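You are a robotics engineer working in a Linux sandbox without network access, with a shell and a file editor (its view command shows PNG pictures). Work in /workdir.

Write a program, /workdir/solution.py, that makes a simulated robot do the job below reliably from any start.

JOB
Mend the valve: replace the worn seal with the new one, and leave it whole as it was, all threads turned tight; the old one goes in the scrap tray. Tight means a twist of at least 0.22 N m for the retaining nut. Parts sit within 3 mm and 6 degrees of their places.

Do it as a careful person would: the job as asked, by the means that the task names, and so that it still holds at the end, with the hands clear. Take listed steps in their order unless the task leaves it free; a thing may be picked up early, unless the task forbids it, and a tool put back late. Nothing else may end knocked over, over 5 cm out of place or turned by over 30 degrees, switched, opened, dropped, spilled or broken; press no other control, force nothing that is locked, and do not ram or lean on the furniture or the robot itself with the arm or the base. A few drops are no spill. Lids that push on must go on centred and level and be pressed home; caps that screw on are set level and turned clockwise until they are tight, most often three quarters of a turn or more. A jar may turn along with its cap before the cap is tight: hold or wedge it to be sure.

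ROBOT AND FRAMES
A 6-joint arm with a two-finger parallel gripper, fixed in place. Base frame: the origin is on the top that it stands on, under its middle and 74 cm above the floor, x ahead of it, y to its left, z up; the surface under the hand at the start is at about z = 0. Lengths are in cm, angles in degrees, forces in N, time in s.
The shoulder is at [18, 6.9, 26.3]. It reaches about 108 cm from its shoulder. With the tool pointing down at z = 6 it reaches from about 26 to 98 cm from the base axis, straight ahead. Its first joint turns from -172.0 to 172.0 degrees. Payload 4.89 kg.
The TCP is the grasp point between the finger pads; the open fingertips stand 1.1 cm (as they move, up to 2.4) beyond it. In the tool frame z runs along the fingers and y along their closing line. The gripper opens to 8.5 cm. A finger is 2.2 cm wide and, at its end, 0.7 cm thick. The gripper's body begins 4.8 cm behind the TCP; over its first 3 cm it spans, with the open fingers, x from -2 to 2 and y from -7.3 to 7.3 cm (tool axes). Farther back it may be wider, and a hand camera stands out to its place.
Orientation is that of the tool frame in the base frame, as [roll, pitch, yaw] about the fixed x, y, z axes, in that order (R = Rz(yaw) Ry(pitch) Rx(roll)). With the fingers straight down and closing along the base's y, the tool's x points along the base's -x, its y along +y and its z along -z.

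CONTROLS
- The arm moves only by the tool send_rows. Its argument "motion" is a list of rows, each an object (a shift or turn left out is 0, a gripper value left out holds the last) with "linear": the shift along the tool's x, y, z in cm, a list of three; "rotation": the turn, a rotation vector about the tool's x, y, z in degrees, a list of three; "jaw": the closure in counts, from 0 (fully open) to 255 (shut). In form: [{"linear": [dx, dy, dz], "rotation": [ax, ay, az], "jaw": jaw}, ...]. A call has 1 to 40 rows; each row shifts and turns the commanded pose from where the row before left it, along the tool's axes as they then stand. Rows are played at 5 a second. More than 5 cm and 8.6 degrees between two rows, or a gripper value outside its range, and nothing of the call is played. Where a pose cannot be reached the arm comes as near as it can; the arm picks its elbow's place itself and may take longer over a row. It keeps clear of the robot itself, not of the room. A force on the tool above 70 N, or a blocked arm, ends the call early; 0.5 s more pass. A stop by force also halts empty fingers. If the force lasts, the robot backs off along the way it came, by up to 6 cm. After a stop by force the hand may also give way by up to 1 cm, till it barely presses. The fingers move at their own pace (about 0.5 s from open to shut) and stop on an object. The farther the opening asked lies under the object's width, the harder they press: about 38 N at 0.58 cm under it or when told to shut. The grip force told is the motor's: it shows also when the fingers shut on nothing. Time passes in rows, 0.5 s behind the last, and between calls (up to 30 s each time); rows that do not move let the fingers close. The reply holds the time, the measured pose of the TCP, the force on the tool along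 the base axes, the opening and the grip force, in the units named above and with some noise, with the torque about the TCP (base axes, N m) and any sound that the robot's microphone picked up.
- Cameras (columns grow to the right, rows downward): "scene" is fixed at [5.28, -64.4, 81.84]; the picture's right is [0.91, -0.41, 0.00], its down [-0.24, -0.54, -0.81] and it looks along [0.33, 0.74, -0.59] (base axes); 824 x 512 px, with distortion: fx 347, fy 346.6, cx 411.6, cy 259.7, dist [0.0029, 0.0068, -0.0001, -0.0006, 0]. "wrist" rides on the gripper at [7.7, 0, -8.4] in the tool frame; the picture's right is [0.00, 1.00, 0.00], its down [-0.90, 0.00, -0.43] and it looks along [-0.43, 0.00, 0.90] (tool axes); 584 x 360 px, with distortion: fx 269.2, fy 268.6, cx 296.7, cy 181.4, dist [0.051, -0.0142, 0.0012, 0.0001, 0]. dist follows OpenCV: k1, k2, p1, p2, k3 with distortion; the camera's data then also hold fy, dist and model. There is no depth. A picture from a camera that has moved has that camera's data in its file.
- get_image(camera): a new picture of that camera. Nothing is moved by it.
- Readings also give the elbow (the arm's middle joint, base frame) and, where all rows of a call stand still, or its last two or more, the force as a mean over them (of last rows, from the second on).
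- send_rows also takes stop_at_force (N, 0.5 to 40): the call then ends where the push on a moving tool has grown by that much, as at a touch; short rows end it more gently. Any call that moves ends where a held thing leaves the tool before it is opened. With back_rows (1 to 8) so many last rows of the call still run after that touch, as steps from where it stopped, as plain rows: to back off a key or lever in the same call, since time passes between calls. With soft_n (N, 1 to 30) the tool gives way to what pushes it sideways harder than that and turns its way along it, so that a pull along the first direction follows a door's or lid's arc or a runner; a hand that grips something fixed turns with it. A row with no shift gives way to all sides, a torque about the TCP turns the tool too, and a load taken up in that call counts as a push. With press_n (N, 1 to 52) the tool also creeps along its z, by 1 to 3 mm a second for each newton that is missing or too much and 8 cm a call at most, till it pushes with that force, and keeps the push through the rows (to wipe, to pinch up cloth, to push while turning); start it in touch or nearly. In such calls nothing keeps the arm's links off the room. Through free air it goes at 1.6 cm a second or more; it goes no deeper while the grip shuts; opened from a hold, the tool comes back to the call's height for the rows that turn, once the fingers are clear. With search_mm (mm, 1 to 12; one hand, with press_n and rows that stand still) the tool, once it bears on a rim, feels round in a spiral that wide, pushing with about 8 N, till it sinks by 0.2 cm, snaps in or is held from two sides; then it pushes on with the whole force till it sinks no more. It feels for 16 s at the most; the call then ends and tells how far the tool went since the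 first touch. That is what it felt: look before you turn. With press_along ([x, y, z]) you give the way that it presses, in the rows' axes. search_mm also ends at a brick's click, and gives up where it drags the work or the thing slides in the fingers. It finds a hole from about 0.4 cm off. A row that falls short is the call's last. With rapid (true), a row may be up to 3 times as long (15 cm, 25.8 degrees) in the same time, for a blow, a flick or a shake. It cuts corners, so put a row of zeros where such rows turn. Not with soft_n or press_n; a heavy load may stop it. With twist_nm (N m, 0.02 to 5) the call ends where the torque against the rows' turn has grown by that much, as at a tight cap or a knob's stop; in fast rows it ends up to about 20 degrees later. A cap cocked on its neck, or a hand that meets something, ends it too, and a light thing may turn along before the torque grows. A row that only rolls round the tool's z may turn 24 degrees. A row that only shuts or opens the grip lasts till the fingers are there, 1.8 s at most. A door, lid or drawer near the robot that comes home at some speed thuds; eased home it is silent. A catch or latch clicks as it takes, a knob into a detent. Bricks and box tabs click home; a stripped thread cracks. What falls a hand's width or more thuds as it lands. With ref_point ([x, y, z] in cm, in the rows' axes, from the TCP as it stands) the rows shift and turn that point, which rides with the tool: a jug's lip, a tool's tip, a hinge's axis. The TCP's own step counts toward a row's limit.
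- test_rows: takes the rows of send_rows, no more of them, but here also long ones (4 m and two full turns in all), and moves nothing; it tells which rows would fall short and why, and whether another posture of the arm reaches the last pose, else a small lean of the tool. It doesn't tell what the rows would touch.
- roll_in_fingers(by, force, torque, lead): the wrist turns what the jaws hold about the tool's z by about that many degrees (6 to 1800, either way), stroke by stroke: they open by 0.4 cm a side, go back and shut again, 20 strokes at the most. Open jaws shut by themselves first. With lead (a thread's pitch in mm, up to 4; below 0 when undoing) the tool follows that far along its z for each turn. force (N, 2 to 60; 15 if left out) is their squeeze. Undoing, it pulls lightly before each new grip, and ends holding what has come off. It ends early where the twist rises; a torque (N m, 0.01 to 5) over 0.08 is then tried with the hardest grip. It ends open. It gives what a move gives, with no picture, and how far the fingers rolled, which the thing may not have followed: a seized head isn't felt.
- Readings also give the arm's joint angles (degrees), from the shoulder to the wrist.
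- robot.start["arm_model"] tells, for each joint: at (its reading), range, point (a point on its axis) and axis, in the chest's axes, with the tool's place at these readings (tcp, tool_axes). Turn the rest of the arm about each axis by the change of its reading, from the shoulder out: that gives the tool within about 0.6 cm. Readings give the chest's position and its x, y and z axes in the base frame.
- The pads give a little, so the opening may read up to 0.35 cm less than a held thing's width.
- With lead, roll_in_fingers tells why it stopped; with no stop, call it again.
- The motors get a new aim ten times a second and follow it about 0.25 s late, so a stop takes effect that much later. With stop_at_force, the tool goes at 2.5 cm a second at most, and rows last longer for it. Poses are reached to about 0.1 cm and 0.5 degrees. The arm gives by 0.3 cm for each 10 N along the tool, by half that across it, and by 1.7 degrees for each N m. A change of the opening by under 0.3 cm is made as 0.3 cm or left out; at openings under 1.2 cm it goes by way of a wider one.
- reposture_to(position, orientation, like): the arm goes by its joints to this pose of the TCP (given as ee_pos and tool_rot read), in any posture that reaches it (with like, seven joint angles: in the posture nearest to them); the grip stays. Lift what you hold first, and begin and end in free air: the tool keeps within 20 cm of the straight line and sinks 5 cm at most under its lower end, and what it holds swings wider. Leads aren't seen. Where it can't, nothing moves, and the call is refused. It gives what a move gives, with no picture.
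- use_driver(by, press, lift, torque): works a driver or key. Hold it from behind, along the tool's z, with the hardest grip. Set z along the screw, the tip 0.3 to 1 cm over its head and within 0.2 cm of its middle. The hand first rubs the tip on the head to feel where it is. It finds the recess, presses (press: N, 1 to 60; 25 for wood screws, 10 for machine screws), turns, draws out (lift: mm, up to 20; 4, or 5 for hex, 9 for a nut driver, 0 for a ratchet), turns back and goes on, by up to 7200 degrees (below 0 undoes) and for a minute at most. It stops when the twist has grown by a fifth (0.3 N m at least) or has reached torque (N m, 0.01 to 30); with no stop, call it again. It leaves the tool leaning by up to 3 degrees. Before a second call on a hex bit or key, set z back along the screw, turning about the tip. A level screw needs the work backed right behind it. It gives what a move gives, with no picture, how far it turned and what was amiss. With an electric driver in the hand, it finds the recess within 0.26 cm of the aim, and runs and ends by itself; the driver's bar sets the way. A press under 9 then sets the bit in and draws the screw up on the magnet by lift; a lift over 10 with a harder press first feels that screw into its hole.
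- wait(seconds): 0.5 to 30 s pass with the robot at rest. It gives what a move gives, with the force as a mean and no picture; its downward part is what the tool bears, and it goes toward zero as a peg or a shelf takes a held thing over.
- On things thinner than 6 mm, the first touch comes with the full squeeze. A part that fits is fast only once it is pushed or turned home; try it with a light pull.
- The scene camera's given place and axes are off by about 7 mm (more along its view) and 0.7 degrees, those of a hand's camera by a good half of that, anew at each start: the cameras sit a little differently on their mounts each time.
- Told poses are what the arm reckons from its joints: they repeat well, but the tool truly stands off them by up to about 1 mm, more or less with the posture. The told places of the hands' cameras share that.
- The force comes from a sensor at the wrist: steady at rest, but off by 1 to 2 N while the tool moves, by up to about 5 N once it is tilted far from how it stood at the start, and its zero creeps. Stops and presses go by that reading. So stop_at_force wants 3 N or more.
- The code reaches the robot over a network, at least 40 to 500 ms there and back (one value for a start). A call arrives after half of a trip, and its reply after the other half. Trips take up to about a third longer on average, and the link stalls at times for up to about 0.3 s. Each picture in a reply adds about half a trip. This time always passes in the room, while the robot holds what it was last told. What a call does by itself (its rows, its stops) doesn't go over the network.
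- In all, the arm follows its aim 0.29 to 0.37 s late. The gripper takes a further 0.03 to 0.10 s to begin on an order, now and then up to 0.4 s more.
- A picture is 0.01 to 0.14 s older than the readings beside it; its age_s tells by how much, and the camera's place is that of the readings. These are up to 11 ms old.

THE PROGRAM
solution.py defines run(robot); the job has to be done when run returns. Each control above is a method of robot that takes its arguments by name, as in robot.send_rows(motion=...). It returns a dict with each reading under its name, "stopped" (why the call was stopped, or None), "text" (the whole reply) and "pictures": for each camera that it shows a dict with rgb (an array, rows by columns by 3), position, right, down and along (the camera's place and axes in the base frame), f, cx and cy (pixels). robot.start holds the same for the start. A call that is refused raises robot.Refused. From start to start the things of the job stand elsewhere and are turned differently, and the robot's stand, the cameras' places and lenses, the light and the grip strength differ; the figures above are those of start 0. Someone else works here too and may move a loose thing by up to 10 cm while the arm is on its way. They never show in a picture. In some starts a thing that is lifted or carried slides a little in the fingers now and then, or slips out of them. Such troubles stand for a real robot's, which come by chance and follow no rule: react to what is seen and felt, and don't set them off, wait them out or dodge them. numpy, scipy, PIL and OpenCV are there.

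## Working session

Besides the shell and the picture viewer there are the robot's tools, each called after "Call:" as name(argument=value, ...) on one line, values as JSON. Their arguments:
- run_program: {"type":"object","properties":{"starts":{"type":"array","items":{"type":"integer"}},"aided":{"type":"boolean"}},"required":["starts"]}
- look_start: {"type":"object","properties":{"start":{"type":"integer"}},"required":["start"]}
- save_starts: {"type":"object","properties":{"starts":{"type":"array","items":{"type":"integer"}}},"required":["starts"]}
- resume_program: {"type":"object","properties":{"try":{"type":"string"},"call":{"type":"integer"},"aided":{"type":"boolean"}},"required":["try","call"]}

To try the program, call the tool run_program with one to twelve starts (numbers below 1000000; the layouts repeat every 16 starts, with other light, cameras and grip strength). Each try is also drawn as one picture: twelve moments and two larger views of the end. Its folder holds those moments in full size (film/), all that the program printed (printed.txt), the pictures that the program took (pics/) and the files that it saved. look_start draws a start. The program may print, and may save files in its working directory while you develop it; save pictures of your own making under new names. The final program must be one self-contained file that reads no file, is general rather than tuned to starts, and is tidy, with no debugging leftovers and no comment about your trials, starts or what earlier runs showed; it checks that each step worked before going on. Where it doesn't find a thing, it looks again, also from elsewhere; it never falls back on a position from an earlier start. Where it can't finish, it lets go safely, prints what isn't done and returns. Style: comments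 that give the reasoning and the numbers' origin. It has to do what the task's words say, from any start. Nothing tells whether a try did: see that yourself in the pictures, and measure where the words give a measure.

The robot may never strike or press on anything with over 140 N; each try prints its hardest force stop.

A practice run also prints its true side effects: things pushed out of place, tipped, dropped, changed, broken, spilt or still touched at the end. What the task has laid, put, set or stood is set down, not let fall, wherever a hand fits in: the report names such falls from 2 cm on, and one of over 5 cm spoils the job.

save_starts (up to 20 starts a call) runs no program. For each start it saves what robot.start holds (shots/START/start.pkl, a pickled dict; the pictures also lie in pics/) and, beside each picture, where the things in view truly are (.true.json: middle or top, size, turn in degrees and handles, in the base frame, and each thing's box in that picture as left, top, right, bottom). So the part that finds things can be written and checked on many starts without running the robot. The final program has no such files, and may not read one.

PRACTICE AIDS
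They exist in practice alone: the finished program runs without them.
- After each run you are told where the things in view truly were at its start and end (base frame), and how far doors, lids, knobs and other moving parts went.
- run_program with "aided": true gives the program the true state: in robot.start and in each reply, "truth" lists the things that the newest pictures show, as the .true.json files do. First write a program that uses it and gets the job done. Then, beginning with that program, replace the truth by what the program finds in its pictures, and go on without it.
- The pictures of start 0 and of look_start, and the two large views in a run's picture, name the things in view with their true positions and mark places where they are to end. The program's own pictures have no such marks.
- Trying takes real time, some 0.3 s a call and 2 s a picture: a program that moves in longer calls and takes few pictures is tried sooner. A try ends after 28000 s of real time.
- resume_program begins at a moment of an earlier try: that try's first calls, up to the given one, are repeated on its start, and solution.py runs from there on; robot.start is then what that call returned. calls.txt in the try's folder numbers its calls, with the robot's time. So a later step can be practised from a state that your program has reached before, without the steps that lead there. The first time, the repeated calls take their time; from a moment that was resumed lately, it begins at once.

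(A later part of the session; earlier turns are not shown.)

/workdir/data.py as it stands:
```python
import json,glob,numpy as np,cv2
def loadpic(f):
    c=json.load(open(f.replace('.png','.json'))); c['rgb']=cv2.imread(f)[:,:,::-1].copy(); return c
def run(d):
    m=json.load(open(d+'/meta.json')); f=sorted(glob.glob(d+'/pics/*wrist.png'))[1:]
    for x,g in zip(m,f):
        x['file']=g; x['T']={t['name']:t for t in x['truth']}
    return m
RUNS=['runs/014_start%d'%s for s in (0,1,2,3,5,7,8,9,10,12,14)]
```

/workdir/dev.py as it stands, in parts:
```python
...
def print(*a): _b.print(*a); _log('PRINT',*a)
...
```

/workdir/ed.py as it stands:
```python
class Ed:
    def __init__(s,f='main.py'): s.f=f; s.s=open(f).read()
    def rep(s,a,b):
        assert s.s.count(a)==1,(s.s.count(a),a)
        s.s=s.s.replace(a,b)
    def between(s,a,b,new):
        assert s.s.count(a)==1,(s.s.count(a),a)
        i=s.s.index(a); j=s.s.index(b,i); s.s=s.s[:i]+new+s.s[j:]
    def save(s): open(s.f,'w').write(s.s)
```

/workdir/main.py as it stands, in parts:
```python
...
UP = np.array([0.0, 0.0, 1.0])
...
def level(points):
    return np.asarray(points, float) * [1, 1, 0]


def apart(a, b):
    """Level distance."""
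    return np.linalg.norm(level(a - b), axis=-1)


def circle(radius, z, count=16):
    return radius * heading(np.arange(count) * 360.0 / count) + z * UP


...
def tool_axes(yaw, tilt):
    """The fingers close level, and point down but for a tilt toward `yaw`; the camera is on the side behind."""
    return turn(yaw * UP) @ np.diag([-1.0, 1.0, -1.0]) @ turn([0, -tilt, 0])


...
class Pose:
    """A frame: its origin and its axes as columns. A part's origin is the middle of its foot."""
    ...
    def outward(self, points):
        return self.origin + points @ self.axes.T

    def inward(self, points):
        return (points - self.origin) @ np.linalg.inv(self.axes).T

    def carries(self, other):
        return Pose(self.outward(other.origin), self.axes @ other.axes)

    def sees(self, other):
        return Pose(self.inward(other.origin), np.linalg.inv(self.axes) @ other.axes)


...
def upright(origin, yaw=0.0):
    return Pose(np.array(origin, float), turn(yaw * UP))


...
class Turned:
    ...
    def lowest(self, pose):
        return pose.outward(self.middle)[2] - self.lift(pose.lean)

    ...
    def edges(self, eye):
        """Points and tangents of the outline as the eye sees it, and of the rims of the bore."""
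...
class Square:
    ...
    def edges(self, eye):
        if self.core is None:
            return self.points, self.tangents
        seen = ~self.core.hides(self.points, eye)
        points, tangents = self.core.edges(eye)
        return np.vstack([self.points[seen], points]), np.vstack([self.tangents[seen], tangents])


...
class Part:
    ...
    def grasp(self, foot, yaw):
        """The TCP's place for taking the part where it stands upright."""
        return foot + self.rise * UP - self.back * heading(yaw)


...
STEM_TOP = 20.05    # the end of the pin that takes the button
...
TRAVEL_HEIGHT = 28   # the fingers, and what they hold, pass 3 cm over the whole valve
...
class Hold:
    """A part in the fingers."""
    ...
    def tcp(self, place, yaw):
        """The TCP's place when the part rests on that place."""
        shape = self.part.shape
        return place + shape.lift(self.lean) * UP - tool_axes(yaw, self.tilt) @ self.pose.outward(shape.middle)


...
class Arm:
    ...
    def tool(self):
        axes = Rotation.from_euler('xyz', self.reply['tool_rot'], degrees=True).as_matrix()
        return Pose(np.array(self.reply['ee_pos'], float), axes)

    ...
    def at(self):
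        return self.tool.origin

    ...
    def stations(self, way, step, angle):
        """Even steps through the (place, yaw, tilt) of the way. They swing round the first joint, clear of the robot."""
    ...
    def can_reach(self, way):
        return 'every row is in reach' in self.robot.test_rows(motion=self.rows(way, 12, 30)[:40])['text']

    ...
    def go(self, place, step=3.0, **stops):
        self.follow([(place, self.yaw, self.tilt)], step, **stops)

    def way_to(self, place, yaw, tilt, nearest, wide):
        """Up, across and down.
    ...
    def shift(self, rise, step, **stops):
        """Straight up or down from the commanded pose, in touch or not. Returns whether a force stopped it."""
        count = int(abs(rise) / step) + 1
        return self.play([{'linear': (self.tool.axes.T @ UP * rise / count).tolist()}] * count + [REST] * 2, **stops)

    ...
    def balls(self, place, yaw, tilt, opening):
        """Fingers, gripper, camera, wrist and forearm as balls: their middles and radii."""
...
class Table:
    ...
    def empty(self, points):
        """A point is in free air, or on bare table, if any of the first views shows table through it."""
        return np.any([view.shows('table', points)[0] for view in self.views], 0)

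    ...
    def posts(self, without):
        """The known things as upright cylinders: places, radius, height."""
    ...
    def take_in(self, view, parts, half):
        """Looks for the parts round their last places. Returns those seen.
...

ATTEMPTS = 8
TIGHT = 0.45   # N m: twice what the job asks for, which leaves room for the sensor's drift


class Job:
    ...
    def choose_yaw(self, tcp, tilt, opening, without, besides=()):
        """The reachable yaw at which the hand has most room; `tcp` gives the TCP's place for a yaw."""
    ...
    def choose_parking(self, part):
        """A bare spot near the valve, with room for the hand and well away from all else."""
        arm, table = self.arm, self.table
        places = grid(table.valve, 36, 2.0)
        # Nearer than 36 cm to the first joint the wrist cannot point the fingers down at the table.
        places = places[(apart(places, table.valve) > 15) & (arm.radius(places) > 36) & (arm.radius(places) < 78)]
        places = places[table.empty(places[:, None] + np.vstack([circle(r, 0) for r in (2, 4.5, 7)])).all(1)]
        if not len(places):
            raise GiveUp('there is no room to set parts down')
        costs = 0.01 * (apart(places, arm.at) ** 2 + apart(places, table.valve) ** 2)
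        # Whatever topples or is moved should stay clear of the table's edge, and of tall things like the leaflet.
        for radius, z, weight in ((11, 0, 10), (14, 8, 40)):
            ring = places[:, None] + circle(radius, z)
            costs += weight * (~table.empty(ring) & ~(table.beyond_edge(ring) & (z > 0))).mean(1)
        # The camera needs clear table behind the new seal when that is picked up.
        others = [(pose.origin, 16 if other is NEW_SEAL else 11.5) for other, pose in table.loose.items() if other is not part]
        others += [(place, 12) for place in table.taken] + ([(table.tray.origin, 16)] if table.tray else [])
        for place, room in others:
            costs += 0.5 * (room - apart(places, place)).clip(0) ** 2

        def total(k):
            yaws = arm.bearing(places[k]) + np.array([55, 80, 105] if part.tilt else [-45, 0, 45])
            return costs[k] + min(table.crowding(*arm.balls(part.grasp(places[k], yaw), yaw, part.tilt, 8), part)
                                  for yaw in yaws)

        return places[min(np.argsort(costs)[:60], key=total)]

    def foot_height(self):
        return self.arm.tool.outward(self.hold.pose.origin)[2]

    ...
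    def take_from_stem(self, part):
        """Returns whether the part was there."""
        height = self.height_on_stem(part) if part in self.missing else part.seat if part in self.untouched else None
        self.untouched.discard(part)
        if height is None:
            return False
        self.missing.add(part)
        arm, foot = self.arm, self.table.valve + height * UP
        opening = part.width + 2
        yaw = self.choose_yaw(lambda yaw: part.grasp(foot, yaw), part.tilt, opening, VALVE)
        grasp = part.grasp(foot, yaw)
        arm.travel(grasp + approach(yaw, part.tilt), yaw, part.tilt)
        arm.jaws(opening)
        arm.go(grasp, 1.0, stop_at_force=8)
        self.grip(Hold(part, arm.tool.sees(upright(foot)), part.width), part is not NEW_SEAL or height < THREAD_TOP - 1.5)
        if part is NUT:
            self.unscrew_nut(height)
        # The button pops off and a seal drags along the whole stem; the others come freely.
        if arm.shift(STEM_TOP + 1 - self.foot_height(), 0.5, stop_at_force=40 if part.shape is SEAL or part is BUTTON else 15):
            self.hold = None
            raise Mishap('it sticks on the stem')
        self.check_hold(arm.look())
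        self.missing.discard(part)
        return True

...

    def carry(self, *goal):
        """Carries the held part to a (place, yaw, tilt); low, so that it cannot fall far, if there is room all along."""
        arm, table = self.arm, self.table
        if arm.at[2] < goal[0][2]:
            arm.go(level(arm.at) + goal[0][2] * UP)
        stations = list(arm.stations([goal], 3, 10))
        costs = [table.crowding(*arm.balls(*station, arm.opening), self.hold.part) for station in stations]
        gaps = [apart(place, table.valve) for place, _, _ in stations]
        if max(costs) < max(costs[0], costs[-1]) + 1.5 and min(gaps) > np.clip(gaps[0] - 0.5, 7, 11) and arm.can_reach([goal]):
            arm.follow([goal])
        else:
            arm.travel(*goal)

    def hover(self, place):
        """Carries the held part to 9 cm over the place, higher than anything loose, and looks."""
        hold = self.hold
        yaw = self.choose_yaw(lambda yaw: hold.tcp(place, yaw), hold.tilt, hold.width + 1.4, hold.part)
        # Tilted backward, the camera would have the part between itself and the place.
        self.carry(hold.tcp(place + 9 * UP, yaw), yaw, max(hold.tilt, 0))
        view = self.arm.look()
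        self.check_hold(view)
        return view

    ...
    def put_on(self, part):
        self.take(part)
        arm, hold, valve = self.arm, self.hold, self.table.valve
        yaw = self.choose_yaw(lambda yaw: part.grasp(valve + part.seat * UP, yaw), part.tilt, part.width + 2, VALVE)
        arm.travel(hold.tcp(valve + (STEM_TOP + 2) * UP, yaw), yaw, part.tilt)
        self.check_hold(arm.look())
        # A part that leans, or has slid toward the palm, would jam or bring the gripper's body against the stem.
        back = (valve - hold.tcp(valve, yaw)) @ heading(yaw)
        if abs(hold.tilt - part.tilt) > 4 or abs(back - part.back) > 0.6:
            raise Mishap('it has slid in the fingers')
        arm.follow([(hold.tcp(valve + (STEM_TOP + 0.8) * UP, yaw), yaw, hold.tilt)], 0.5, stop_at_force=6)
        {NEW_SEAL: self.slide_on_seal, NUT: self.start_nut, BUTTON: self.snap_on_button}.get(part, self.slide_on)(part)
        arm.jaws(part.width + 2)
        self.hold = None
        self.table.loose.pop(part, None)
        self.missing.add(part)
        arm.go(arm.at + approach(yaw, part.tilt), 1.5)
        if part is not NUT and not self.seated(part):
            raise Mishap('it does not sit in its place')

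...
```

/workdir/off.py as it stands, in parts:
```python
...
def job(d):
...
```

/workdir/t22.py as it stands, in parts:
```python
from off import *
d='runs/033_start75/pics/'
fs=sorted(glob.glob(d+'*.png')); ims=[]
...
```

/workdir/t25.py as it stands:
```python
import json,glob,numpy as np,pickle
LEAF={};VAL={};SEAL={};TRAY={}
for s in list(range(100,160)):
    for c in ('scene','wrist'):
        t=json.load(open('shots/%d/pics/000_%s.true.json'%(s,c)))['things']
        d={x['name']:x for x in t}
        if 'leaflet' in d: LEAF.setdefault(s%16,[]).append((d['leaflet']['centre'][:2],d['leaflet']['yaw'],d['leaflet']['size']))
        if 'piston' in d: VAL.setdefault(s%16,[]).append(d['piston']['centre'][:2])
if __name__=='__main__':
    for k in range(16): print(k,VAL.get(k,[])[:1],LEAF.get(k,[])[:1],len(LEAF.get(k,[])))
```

View /workdir/start0/pics/000_scene.png

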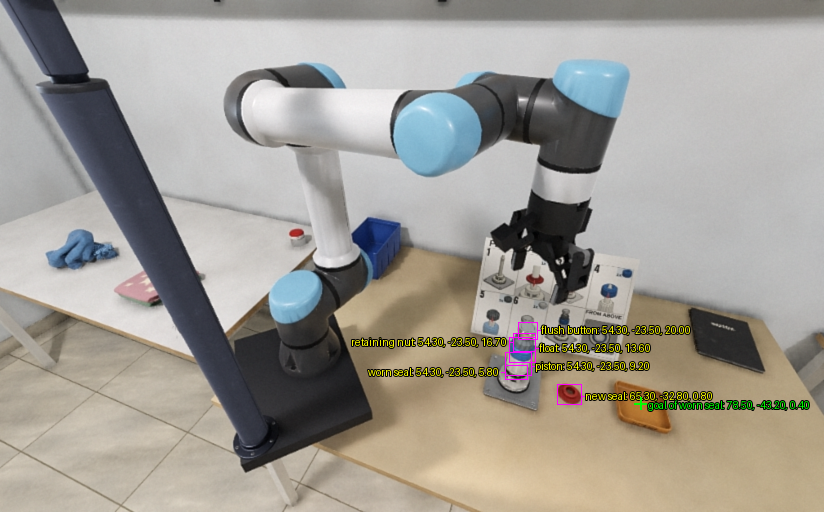

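```bash
cd /workdir; cp main.py main_v6.py; cat > e8.py <<'E'
from ed import Ed
e=Ed()
e.between("    def inland(self, place):","    def posts(self, without):",'''    def inset(self, points):
        """How far the points are from the nearest edge."""
        return -(points[..., :2] @ self.edges[:, :2].T + self.edges[:, 2]).max(-1)

    def inland(self, place):
        """The place, or the nearest to it that leaves the hand room from the table's edges: a wall may be there."""
        for edge in np.tile(self.edges, (2, 1)):
            place = place - max(place[:2] @ edge[:2] + edge[2] + 10, 0) * level(edge)
        return place

''')
e.rep('''    def beyond_edge(self, points):
        """No table shows through such points, but nothing stands there either."""
        return (points[..., :2] @ self.edges[:, :2].T + self.edges[:, 2] > 0).any(-1)

    def inset(self, points):
        """How far the points are from the nearest edge."""
        return -(points[..., :2] @ self.edges[:, :2].T + self.edges[:, 2]).max(-1)
''','''    def inset(self, points):
        """How far the points are inside the nearest edge."""
        return -(points[..., :2] @ self.edges[:, :2].T + self.edges[:, 2]).max(-1)

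    def beyond_edge(self, points):
        """No table shows through such points, but nothing stands there either."""
        return self.inset(points) < 0
''')
e.between("    def crowding(self, middles, radii, without):","    def take_in(self",'''    def gaps(self, middles, radii, without):
        """The room between each known thing and each ball."""
        gaps = []
        for places, radius, height in self.posts(without):
            beside, above = apart(middles[:, None], np.array(places)).min(1) - radius, middles[:, 2] - height
            gaps.append(np.hypot(beside.clip(0), above.clip(0)) + np.maximum(beside, above).clip(None, 0) - radii)
        return np.array(gaps)

    def unseen(self, middles, radii):
        """For each ball, the share of its surroundings that was not seen to be empty."""
        probes = middles[:, None] + (radii[:, None, None] + 1) * np.vstack([circle(1, 0, 8), circle(0.7, -0.7, 4)])
        probes[..., 2] = probes[..., 2].clip(0.3)
        return (~self.empty(probes) & ~self.beyond_edge(probes)).mean(1)

    def crowding(self, middles, radii, without):
        """How far the balls cut into a 2 cm margin round the known things, and into space not seen to be empty."""
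        gaps = self.gaps(middles, radii, without)
        return ((2 - gaps).clip(0) ** 2 + 30 * (-gaps).clip(0)).sum() + 4 * self.unseen(middles, radii).sum()

''')
e.save()
E
python3 e8.py; grep -n "posts(" main.py
```

```text
826:    def posts(self, without):
839:        for places, radius, height in self.posts(without):
```

```bash
cd /workdir; cat > e9.py <<'E'
from ed import Ed
e=Ed()
e.between("    def carry(self, *goal):","    def hover(self, place):",'''    def exposure(self, way):
        """How much of the way the held part spends high up and near the table's edge, where a fall does most harm."""
        places = np.array([place for place, _, _ in self.arm.stations(way, 1, 3)])
        feet = places[:, 2] - self.arm.at[2] + self.foot_height()
        return (feet ** 2 / self.table.inset(places).clip(3)).sum()

    def passable(self, way):
        """Whether the hand and the held part have room all along the way, or no less than at its ends."""
        arm, table, shape = self.arm, self.table, self.hold.part.shape
        gaps, unseen = [], []
        for place, yaw, tilt in [(arm.at, arm.yaw, arm.tilt), *arm.stations(way, 2, 8)]:
            held = Pose(place, tool_axes(yaw, tilt)).carries(self.hold.pose)
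            middles, radii = arm.balls(place, yaw, tilt, arm.opening)
            middles, radii = np.vstack([middles, held.outward(shape.middle)]), np.append(radii, shape.radius)
            # No piece of the hand hangs lower than the part, so over the stem's top all known things are passed.
            over_stem = shape.lowest(held) > STEM_TOP + 1.5
            gaps.append(np.inf if over_stem else table.gaps(middles, radii, self.hold.part).min())
            unseen.append(table.unseen(middles, radii) @ (middles[:, 2] - radii < TRAVEL_HEIGHT))
        return min(gaps) > min(2, gaps[0], gaps[-1]) - 0.3 and max(unseen) < max(unseen[0], unseen[-1]) + 0.5

    def carry(self, *goal):
        """Carries the held part to a (place, yaw, tilt), as low and as far from the table's edges as there is room for.

        The height changes at a corner beside the valve, and the hand turns on the lower leg.
        """
        arm = self.arm
        arm.go(arm.at + max(CARRY_HEIGHT - self.foot_height(), 0) * UP)
        ends = (arm.at, arm.yaw, arm.tilt), goal
        lower, higher = sorted(ends, key=lambda end: end[0][2])
        ways = [[(corner + end[0][2] * UP, *higher[1:]) for end in ends] + [goal]
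                for corner in (level(lower[0]), *self.table.valve + circle(13, 0, 12))]
        for way in sorted(ways + [[goal]], key=self.exposure):
            if self.passable(way) and arm.can_reach(way):
                return arm.follow(way)
        arm.travel(*goal)

''')
e.rep('''ATTEMPTS = 8
''','''ATTEMPTS = 8
CARRY_HEIGHT = 9   # of a held part's foot; the tallest loose thing, the piston, is 5.2 cm high
''')
e.rep('''"""Carries the held part to 9 cm over the place, higher than anything loose, and looks."""''','''"""Carries the held part over the place, and looks."""''')
e.rep("hold.tcp(place + 9 * UP, yaw), yaw, max(hold.tilt, 0))","hold.tcp(place + CARRY_HEIGHT * UP, yaw), yaw, max(hold.tilt, 0))")
e.rep("arm.shift(STEM_TOP + 1 - self.foot_height(), 0.5,","arm.shift(STEM_TOP + 2.2 - self.foot_height(), 0.5,")
e.rep("        arm.travel(hold.tcp(valve + (STEM_TOP + 2) * UP, yaw), yaw, part.tilt)","        self.carry(hold.tcp(valve + (STEM_TOP + 2.2) * UP, yaw), yaw, part.tilt)")
e.rep('''        # Whatever topples or is moved should stay clear of the table's edge, and of tall things like the leaflet.
''','''        # Whatever topples or is moved should stay clear of the table's edge, and of tall things like the leaflet.
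        costs += 0.08 * (22 - table.inset(places)).clip(0) ** 2
''')
e.save()
E
python3 e9.py
cat > t26.py <<'E'
from off import *
from t25 import LEAF
import re,sys
from multiprocessing import Pool
from scipy.spatial.transform import Rotation
def leafgap(mid,rad,L):
    if not L: return 99
    c,yaw,size=L[0]
    p=M.upright([c[0],c[1],0],yaw).inward(mid)
    # both ways of leaning, as a box
    d=np.stack([abs(p[:,0])-size[0]/2,abs(p[:,1])-size[1]/2,p[:,2]-size[2]],1)
    return (np.linalg.norm(d.clip(0),axis=1)+d.max(1).clip(None,0)-rad).min()
def f(d):
    s=int(d.split('start')[1]); L=LEAF.get(s%16)
    try: j,m,views=job(d)
    except Exception as e: return d+' skip '+repr(e)
    arm,t=j.arm,j.table; arm.obstacle=t.valve
    T=m[-1]['T']; T0=m[7]['T']
    if 'new seal' in T0: t.loose[M.NEW_SEAL]=M.upright(M.level(T0['new seal']['centre']))
    if 'tray' in T: t.tray=M.upright(M.level(T['tray']['centre']),T['tray']['yaw'])
    def put(place,yaw,tilt,w=5):
        arm.reply=dict(ee_pos=list(place),tool_rot=Rotation.from_matrix(M.tool_axes(yaw,tilt)).as_euler('xyz',degrees=True).tolist(),grip_width=w)
    rec=[]
    def follow(way,step=3,**k):
        st=list(arm.stations(way,1,4))
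        g=[leafgap(*arm.balls(*x,arm.opening),L) for x in st]
        rec.append((len(way),min(g),g[0],g[-1],j.exposure(way) if j.hold else 0,kind[0]))
        put(*way[-1],arm.opening)
    kind=['']
    def travel(*goal):
        kind[0]='HIGH'; follow(arm.way_to(*goal,0,False)); kind[0]=''
    arm.follow=follow; arm.travel=travel; arm.can_reach=lambda w:True
    out=[]
    def do(name,goal):
        old=j.exposure(arm.way_to(*goal,0,False)); j.carry(*goal); r=rec[-1]
        out.append((name,r[5],r[0],round(r[1],1),round(min(r[2],r[3]),1),round(r[4]),round(old)))
    for p in (M.BUTTON,M.NUT,M.FLOAT,M.PISTON,M.WORN_SEAL):
        j.hold=None; foot=t.valve+p.seat*M.UP
        yaw=j.choose_yaw(lambda y:p.grasp(foot,y),p.tilt,p.width+2,M.VALVE)
        foot=t.valve+(M.STEM_TOP+2.2)*M.UP
        put(p.grasp(foot,yaw),yaw,p.tilt,p.width); j.hold=h=M.Hold(p,arm.tool.sees(M.upright(foot)),p.width)
        place=j.choose_parking(p) if p is not M.WORN_SEAL else t.tray.origin
        yaw=j.choose_yaw(lambda y:h.tcp(place,y),h.tilt,h.width+1.4,p)
        do('off '+p.name[:5]+' in%d'%t.inset(place),(h.tcp(place+9*M.UP,yaw),yaw,h.tilt)); t.loose[p]=M.upright(place)
    for p in (M.NEW_SEAL,M.PISTON,M.FLOAT,M.NUT,M.BUTTON):
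        j.hold=None; foot=t.loose[p].origin
        yaw=j.choose_yaw(lambda y:p.grasp(foot,y),p.tilt,p.width+2,p)
        put(p.grasp(foot,yaw),yaw,p.tilt,p.width); j.hold=h=M.Hold(p,arm.tool.sees(M.upright(foot)),p.width)
        yaw=j.choose_yaw(lambda y:p.grasp(t.valve+p.seat*M.UP,y),p.tilt,p.width+2,M.VALVE)
        do('on '+p.name[:5],(h.tcp(t.valve+(M.STEM_TOP+2.2)*M.UP,yaw),yaw,p.tilt)); del t.loose[p]
    return d,out
if __name__=='__main__':
    D=sorted(glob.glob('runs/028_*')+glob.glob('runs/033_*')+glob.glob('runs/023_*'))
    D=[d for d in D if '033_start75' not in d]
    R=Pool(2).map(f,D); n=0;hi=0;new=0;old=0
    for r in R:
        if isinstance(r,str): print(r); continue
        d,o=r; n+=len(o); hi+=sum(x[1]=='HIGH' for x in o); new+=sum(x[5] for x in o); old+=sum(x[6] for x in o)
        print(d[5:],int(d.split('start')[1])%16,[x for x in o if x[1] or (x[3]<2 and x[3]<x[4]-0.3)],[x[0][-2:] for x in o[:5]])
    print(n,hi,new/n,old/n)
E
time python3 t26.py
```

```text
023_start34 2 [('off pisto in10', 'HIGH', 3, np.float64(10.4), np.float64(10.4), 1230, 1230), ('off worn  in14', 'HIGH', 3, np.float64(7.3), np.float64(10.1), 1306, 1306), ('on new s', 'HIGH', 3, np.float64(9.6), np.float64(9.7), 627, 633), ('on pisto', 'HIGH', 3, np.float64(10.4), np.float64(10.4), 1238, 1262)] ['18', '19', '16', '10', '14']
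023_start35 3 [('off float in21', 'HIGH', 3, np.float64(11.4), np.float64(11.4), 797, 797), ('off worn  in21', 'HIGH', 3, np.float64(10.0), np.float64(10.0), 1172, 1172), ('on pisto', 'HIGH', 3, np.float64(18.0), np.float64(18.0), 514, 522), ('on float', 'HIGH', 3, np.float64(11.0), np.float64(11.0), 814, 825)] ['22', '28', '21', '31', '21']
023_start36 4 [('off worn  in17', 'HIGH', 3, np.float64(9.2), np.float64(10.6), 1170, 1170), ('on new s', 'HIGH', 3, np.float64(2.7), np.float64(2.7), 497, 502)] ['17', '22', '15', '11', '17']
023_start38 6 [('off flush in22', '', 3, np.float64(-0.6), np.float64(4.8), 356, 960), ('off pisto in11', 'HIGH', 3, np.float64(6.9), np.float64(6.9), 2526, 2526), ('off worn  in20', 'HIGH', 3, np.float64(5.9), np.float64(5.9), 1045, 1045), ('on new s', 'HIGH', 3, np.float64(7.7), np.float64(7.7), 1469, 1474), ('on flush', '', 3, np.float64(-0.6), np.float64(3.8), 369, 982)] ['22', '30', '15', '11', '20']
023_start42 10 [('off pisto in16', 'HIGH', 3, np.float64(2.7), np.float64(5.4), 1146, 1146), ('off worn  in27', 'HIGH', 3, np.float64(9.8), np.float64(9.8), 1215, 1215), ('on new s', 'HIGH', 3, np.float64(2.4), np.float64(3.9), 955, 962), ('on pisto', 'HIGH', 3, np.float64(2.7), np.float64(5.4), 1157, 1172)] ['12', '12', '16', '16', '27']
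023_start43 11 [('on new s', 'HIGH', 3, np.float64(3.9), np.float64(3.9), 606, 610)] ['26', '16', '17', '15', '20']
023_start44 12 [] ['24', '16', '15', '29', '20']
023_start45 13 [('off float in15', 'HIGH', 3, np.float64(7.8), np.float64(7.8), 970, 970), ('off worn  in22', 'HIGH', 3, np.float64(8.7), np.float64(8.9), 1612, 1612), ('on float', 'HIGH', 3, np.float64(7.2), np.float64(7.2), 980, 996)] ['24', '25', '15', '15', '22']
023_start46 14 [('off pisto in12', 'HIGH', 3, 99, 99, 1291, 1291), ('on new s', 'HIGH', 3, 99, 99, 555, 560), ('on float', 'HIGH', 3, 99, 99, 1345, 1360)] ['22', '17', '15', '12', '22']
023_start47 15 [('off worn  in14', 'HIGH', 3, np.float64(18.6), np.float64(18.6), 1217, 1217), ('on new s', 'HIGH', 3, np.float64(18.4), np.float64(18.4), 859, 865)] ['20', '24', '17', '17', '14']
023_start54 6 [('off float in15', 'HIGH', 3, np.float64(13.4), np.float64(13.4), 1746, 1746), ('off pisto in11', 'HIGH', 3, np.float64(15.0), np.float64(15.0), 1777, 1777), ('off worn  in20', 'HIGH', 3, np.float64(14.2), np.float64(14.2), 1236, 1236), ('on new s', 'HIGH', 3, np.float64(7.7), np.float64(7.7), 1395, 1401), ('on pisto', 'HIGH', 3, np.float64(14.9), np.float64(14.9), 1786, 1809), ('on float', 'HIGH', 3, np.float64(13.3), np.float64(13.3), 1757, 1773)] ['24', '30', '15', '11', '20']
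023_start58 10 [('off float in15', 'HIGH', 3, np.float64(14.0), np.float64(14.0), 1108, 1108)] ['16', '17', '15', '21', '27']
028_start38 6 [('off retai in22', '', 3, np.float64(-0.7), np.float64(4.0), 356, 1008), ('off pisto in11', 'HIGH', 3, np.float64(6.9), np.float64(6.9), 2526, 2526), ('off worn  in20', 'HIGH', 3, np.float64(5.9), np.float64(5.9), 1047, 1047), ('on new s', 'HIGH', 3, np.float64(7.7), np.float64(7.7), 1394, 1399), ('on retai', '', 3, np.float64(-0.7), np.float64(3.9), 369, 1031)] ['30', '22', '15', '11', '20']
028_start46 14 [('on new s', 'HIGH', 3, 99, 99, 574, 580), ('on float', 'HIGH', 3, 99, 99, 1344, 1359)] ['23', '17', '15', '12', '22']
028_start47 15 [('off worn  in14', 'HIGH', 3, np.float64(18.6), np.float64(18.6), 1217, 1217), ('on new s', 'HIGH', 3, np.float64(18.4), np.float64(18.4), 859, 865)] ['20', '28', '17', '17', '14']
028_start54 6 [('off pisto in11', 'HIGH', 3, np.float64(13.6), np.float64(13.6), 1874, 1874), ('off worn  in20', 'HIGH', 3, np.float64(14.2), np.float64(14.2), 1236, 1236), ('on new s', 'HIGH', 3, np.float64(7.7), np.float64(7.7), 1395, 1401), ('on pisto', 'HIGH', 3, np.float64(13.4), np.float64(13.4), 1980, 2003), ('on float', 'HIGH', 3, np.float64(13.3), np.float64(13.3), 1757, 1773)] ['24', '28', '15', '11', '20']
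028_start64 0 [('off worn  in25', 'HIGH', 3, np.float64(9.1), np.float64(9.1), 908, 908), ('on new s', 'HIGH', 3, np.float64(11.3), np.float64(11.4), 555, 561)] ['15', '15', '24', '16', '25']
028_start65 1 [('off pisto in15', 'HIGH', 3, np.float64(17.2), np.float64(17.2), 1036, 1036), ('off worn  in19', 'HIGH', 3, np.float64(9.7), np.float64(9.7), 1092, 1092), ('on pisto', 'HIGH', 3, np.float64(17.2), np.float64(17.2), 1045, 1061)] ['20', '19', '32', '15', '19']
028_start66 2 [('off pisto in12', 'HIGH', 3, np.float64(10.4), np.float64(10.4), 1148, 1148), ('off worn  in14', 'HIGH', 3, np.float64(2.4), np.float64(2.4), 1200, 1200), ('on new s', 'HIGH', 3, np.float64(7.0), np.float64(7.0), 597, 603), ('on pisto', 'HIGH', 3, np.float64(10.4), np.float64(10.4), 1156, 1177), ('on float', 'HIGH', 3, np.float64(5.1), np.float64(5.1), 1140, 1153)] ['19', '18', '18', '12', '14']
028_start67 3 [('off float in18', 'HIGH', 3, np.float64(9.5), np.float64(9.5), 899, 899), ('off pisto in14', 'HIGH', 3, np.float64(17.9), np.float64(17.9), 929, 929), ('off worn  in19', 'HIGH', 3, np.float64(18.3), np.float64(18.3), 1169, 1169), ('on pisto', 'HIGH', 3, np.float64(17.9), np.float64(17.9), 940, 958)] ['23', '16', '18', '14', '19']
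028_start68 4 [('off pisto in16', 'HIGH', 3, np.float64(10.0), np.float64(10.0), 778, 778), ('on new s', 'HIGH', 3, np.float64(0.2), np.float64(0.2), 499, 504), ('on pisto', 'HIGH', 3, np.float64(9.9), np.float64(9.9), 789, 804)] ['13', '22', '19', '16', '16']
028_start69 5 [('off float in13', 'HIGH', 3, np.float64(5.0), np.float64(5.0), 1630, 1630), ('off pisto in20', 'HIGH', 3, np.float64(0.7), np.float64(4.6), 1710, 1710), ('on flush', '', 3, np.float64(-0.2), np.float64(1.7), 339, 773)] ['28', '18', '13', '20', '16']
028_start70 6 [('off retai in24', '', 3, np.float64(-0.7), np.float64(2.8), 348, 906), ('off float in12', 'HIGH', 3, np.float64(6.6), np.float64(6.6), 2429, 2429), ('off pisto in12', 'HIGH', 3, np.float64(7.5), np.float64(7.5), 960, 960), ('off worn  in20', '', 3, np.float64(0.4), np.float64(5.7), 430, 1037), ('on new s', 'HIGH', 3, np.float64(7.7), np.float64(7.7), 1284, 1289), ('on retai', '', 3, np.float64(-0.6), np.float64(1.3), 361, 929)] ['30', '24', '12', '12', '20']
028_start71 7 [('off retai in24', '', 3, np.float64(0.5), np.float64(7.9), 338, 687), ('off float in14', 'HIGH', 3, np.float64(6.7), np.float64(6.7), 1096, 1096), ('off worn  in18', 'HIGH', 3, np.float64(6.9), np.float64(6.9), 1297, 1297), ('on new s', 'HIGH', 3, np.float64(6.5), np.float64(6.5), 678, 684), ('on float', 'HIGH', 3, np.float64(12.5), np.float64(12.5), 1141, 1159), ('on retai', '', 3, np.float64(0.5), np.float64(8.4), 351, 710)] ['14', '24', '14', '14', '18']
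033_start102 6 [('off retai in24', '', 3, np.float64(-0.6), np.float64(2.8), 366, 906), ('off float in15', 'HIGH', 3, np.float64(6.6), np.float64(6.6), 1330, 1330), ('off pisto in11', 'HIGH', 3, np.float64(11.5), np.float64(11.5), 2110, 2110), ('off worn  in20', '', 3, np.float64(-2.4), np.float64(5.6), 368, 1040), ('on new s', 'HIGH', 3, np.float64(7.7), np.float64(7.7), 622, 627), ('on retai', '', 3, np.float64(-0.5), np.float64(1.4), 379, 929)] ['30', '24', '15', '11', '20']
033_start118 6 [('off flush in22', '', 3, np.float64(-1.4), np.float64(3.7), 346, 923), ('off float in16', 'HIGH', 3, np.float64(6.6), np.float64(6.6), 1246, 1246), ('off pisto in12', 'HIGH', 3, np.float64(6.9), np.float64(6.9), 2317, 2317), ('off worn  in21', 'HIGH', 3, np.float64(6.3), np.float64(9.8), 1032, 1032), ('on new s', 'HIGH', 3, np.float64(7.7), np.float64(7.7), 1468, 1474), ('on pisto', 'HIGH', 3, np.float64(14.9), np.float64(14.9), 1514, 1534), ('on float', 'HIGH', 3, np.float64(6.6), np.float64(6.6), 2400, 2415), ('on flush', '', 3, np.float64(-1.5), np.float64(2.1), 358, 944)] ['22', '34', '16', '12', '21']
033_start134 6 [('off pisto in33', 'HIGH', 3, np.float64(8.2), np.float64(8.2), 1325, 1325), ('off worn  in22', 'HIGH', 3, np.float64(7.0), np.float64(7.3), 1012, 1012), ('on new s', 'HIGH', 3, np.float64(7.7), np.float64(7.7), 1336, 1341), ('on pisto', 'HIGH', 3, np.float64(8.5), np.float64(8.5), 525, 533)] ['24', '16', '12', '33', '22']
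033_start74 10 [('off pisto in18', '', 3, np.float64(0.8), np.float64(4.7), 363, 1048), ('on pisto', '', 3, np.float64(0.8), np.float64(4.0), 376, 1074)] ['15', '15', '14', '18', '27']
033_start76 12 [('off float in14', 'HIGH', 3, np.float64(11.9), np.float64(11.9), 1005, 1005), ('on new s', 'HIGH', 3, np.float64(5.8), np.float64(5.8), 690, 696)] ['21', '33', '14', '19', '22']
033_start77 13 [('off retai in21', '', 3, np.float64(1.5), np.float64(10.4), 352, 800), ('off pisto in9', 'HIGH', 3, np.float64(13.7), np.float64(13.7), 1314, 1314), ('on pisto', 'HIGH', 3, np.float64(13.7), np.float64(13.7), 1323, 1348), ('on float', 'HIGH', 3, np.float64(5.8), np.float64(5.8), 1109, 1126)] ['26', '21', '14', 'n9', '22']
033_start78 14 [('off float in22', 'HIGH', 3, 99, 99, 1664, 1664), ('off pisto in11', 'HIGH', 3, 99, 99, 2141, 2141), ('off worn  in21', 'HIGH', 3, 99, 99, 887, 887), ('on new s', 'HIGH', 3, 99, 99, 552, 558), ('on pisto', 'HIGH', 3, 99, 99, 1030, 1050)] ['21', '11', '22', '11', '21']
033_start79 15 [('off pisto in15', 'HIGH', 3, np.float64(19.0), np.float64(19.0), 896, 896), ('on new s', 'HIGH', 3, np.float64(19.8), np.float64(19.8), 538, 544), ('on pisto', 'HIGH', 3, np.float64(19.0), np.float64(19.0), 905, 920)] ['21', '28', '19', '15', '14']
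033_start88 8 [('off worn  in23', 'HIGH', 3, 99, 99, 820, 820)] ['24', '27', '19', '30', '23']
033_start89 9 [] ['16', '15', '33', '18', '32']
033_start90 10 [('off float in15', 'HIGH', 3, np.float64(9.8), np.float64(9.8), 1361, 1361), ('off pisto in18', 'HIGH', 3, np.float64(10.1), np.float64(10.1), 1147, 1147), ('off worn  in27', 'HIGH', 3, np.float64(10.6), np.float64(10.6), 1127, 1127), ('on new s', 'HIGH', 3, np.float64(10.3), np.float64(10.3), 932, 939), ('on pisto', 'HIGH', 3, np.float64(9.8), np.float64(9.8), 1158, 1172), ('on float', 'HIGH', 3, np.float64(9.6), np.float64(9.6), 1372, 1388)] ['15', '16', '15', '18', '27']
350 104 649.3257142857143 972.4914285714286
real	2m19.993s
user	3m50.758s
sys	0m0.894s
```

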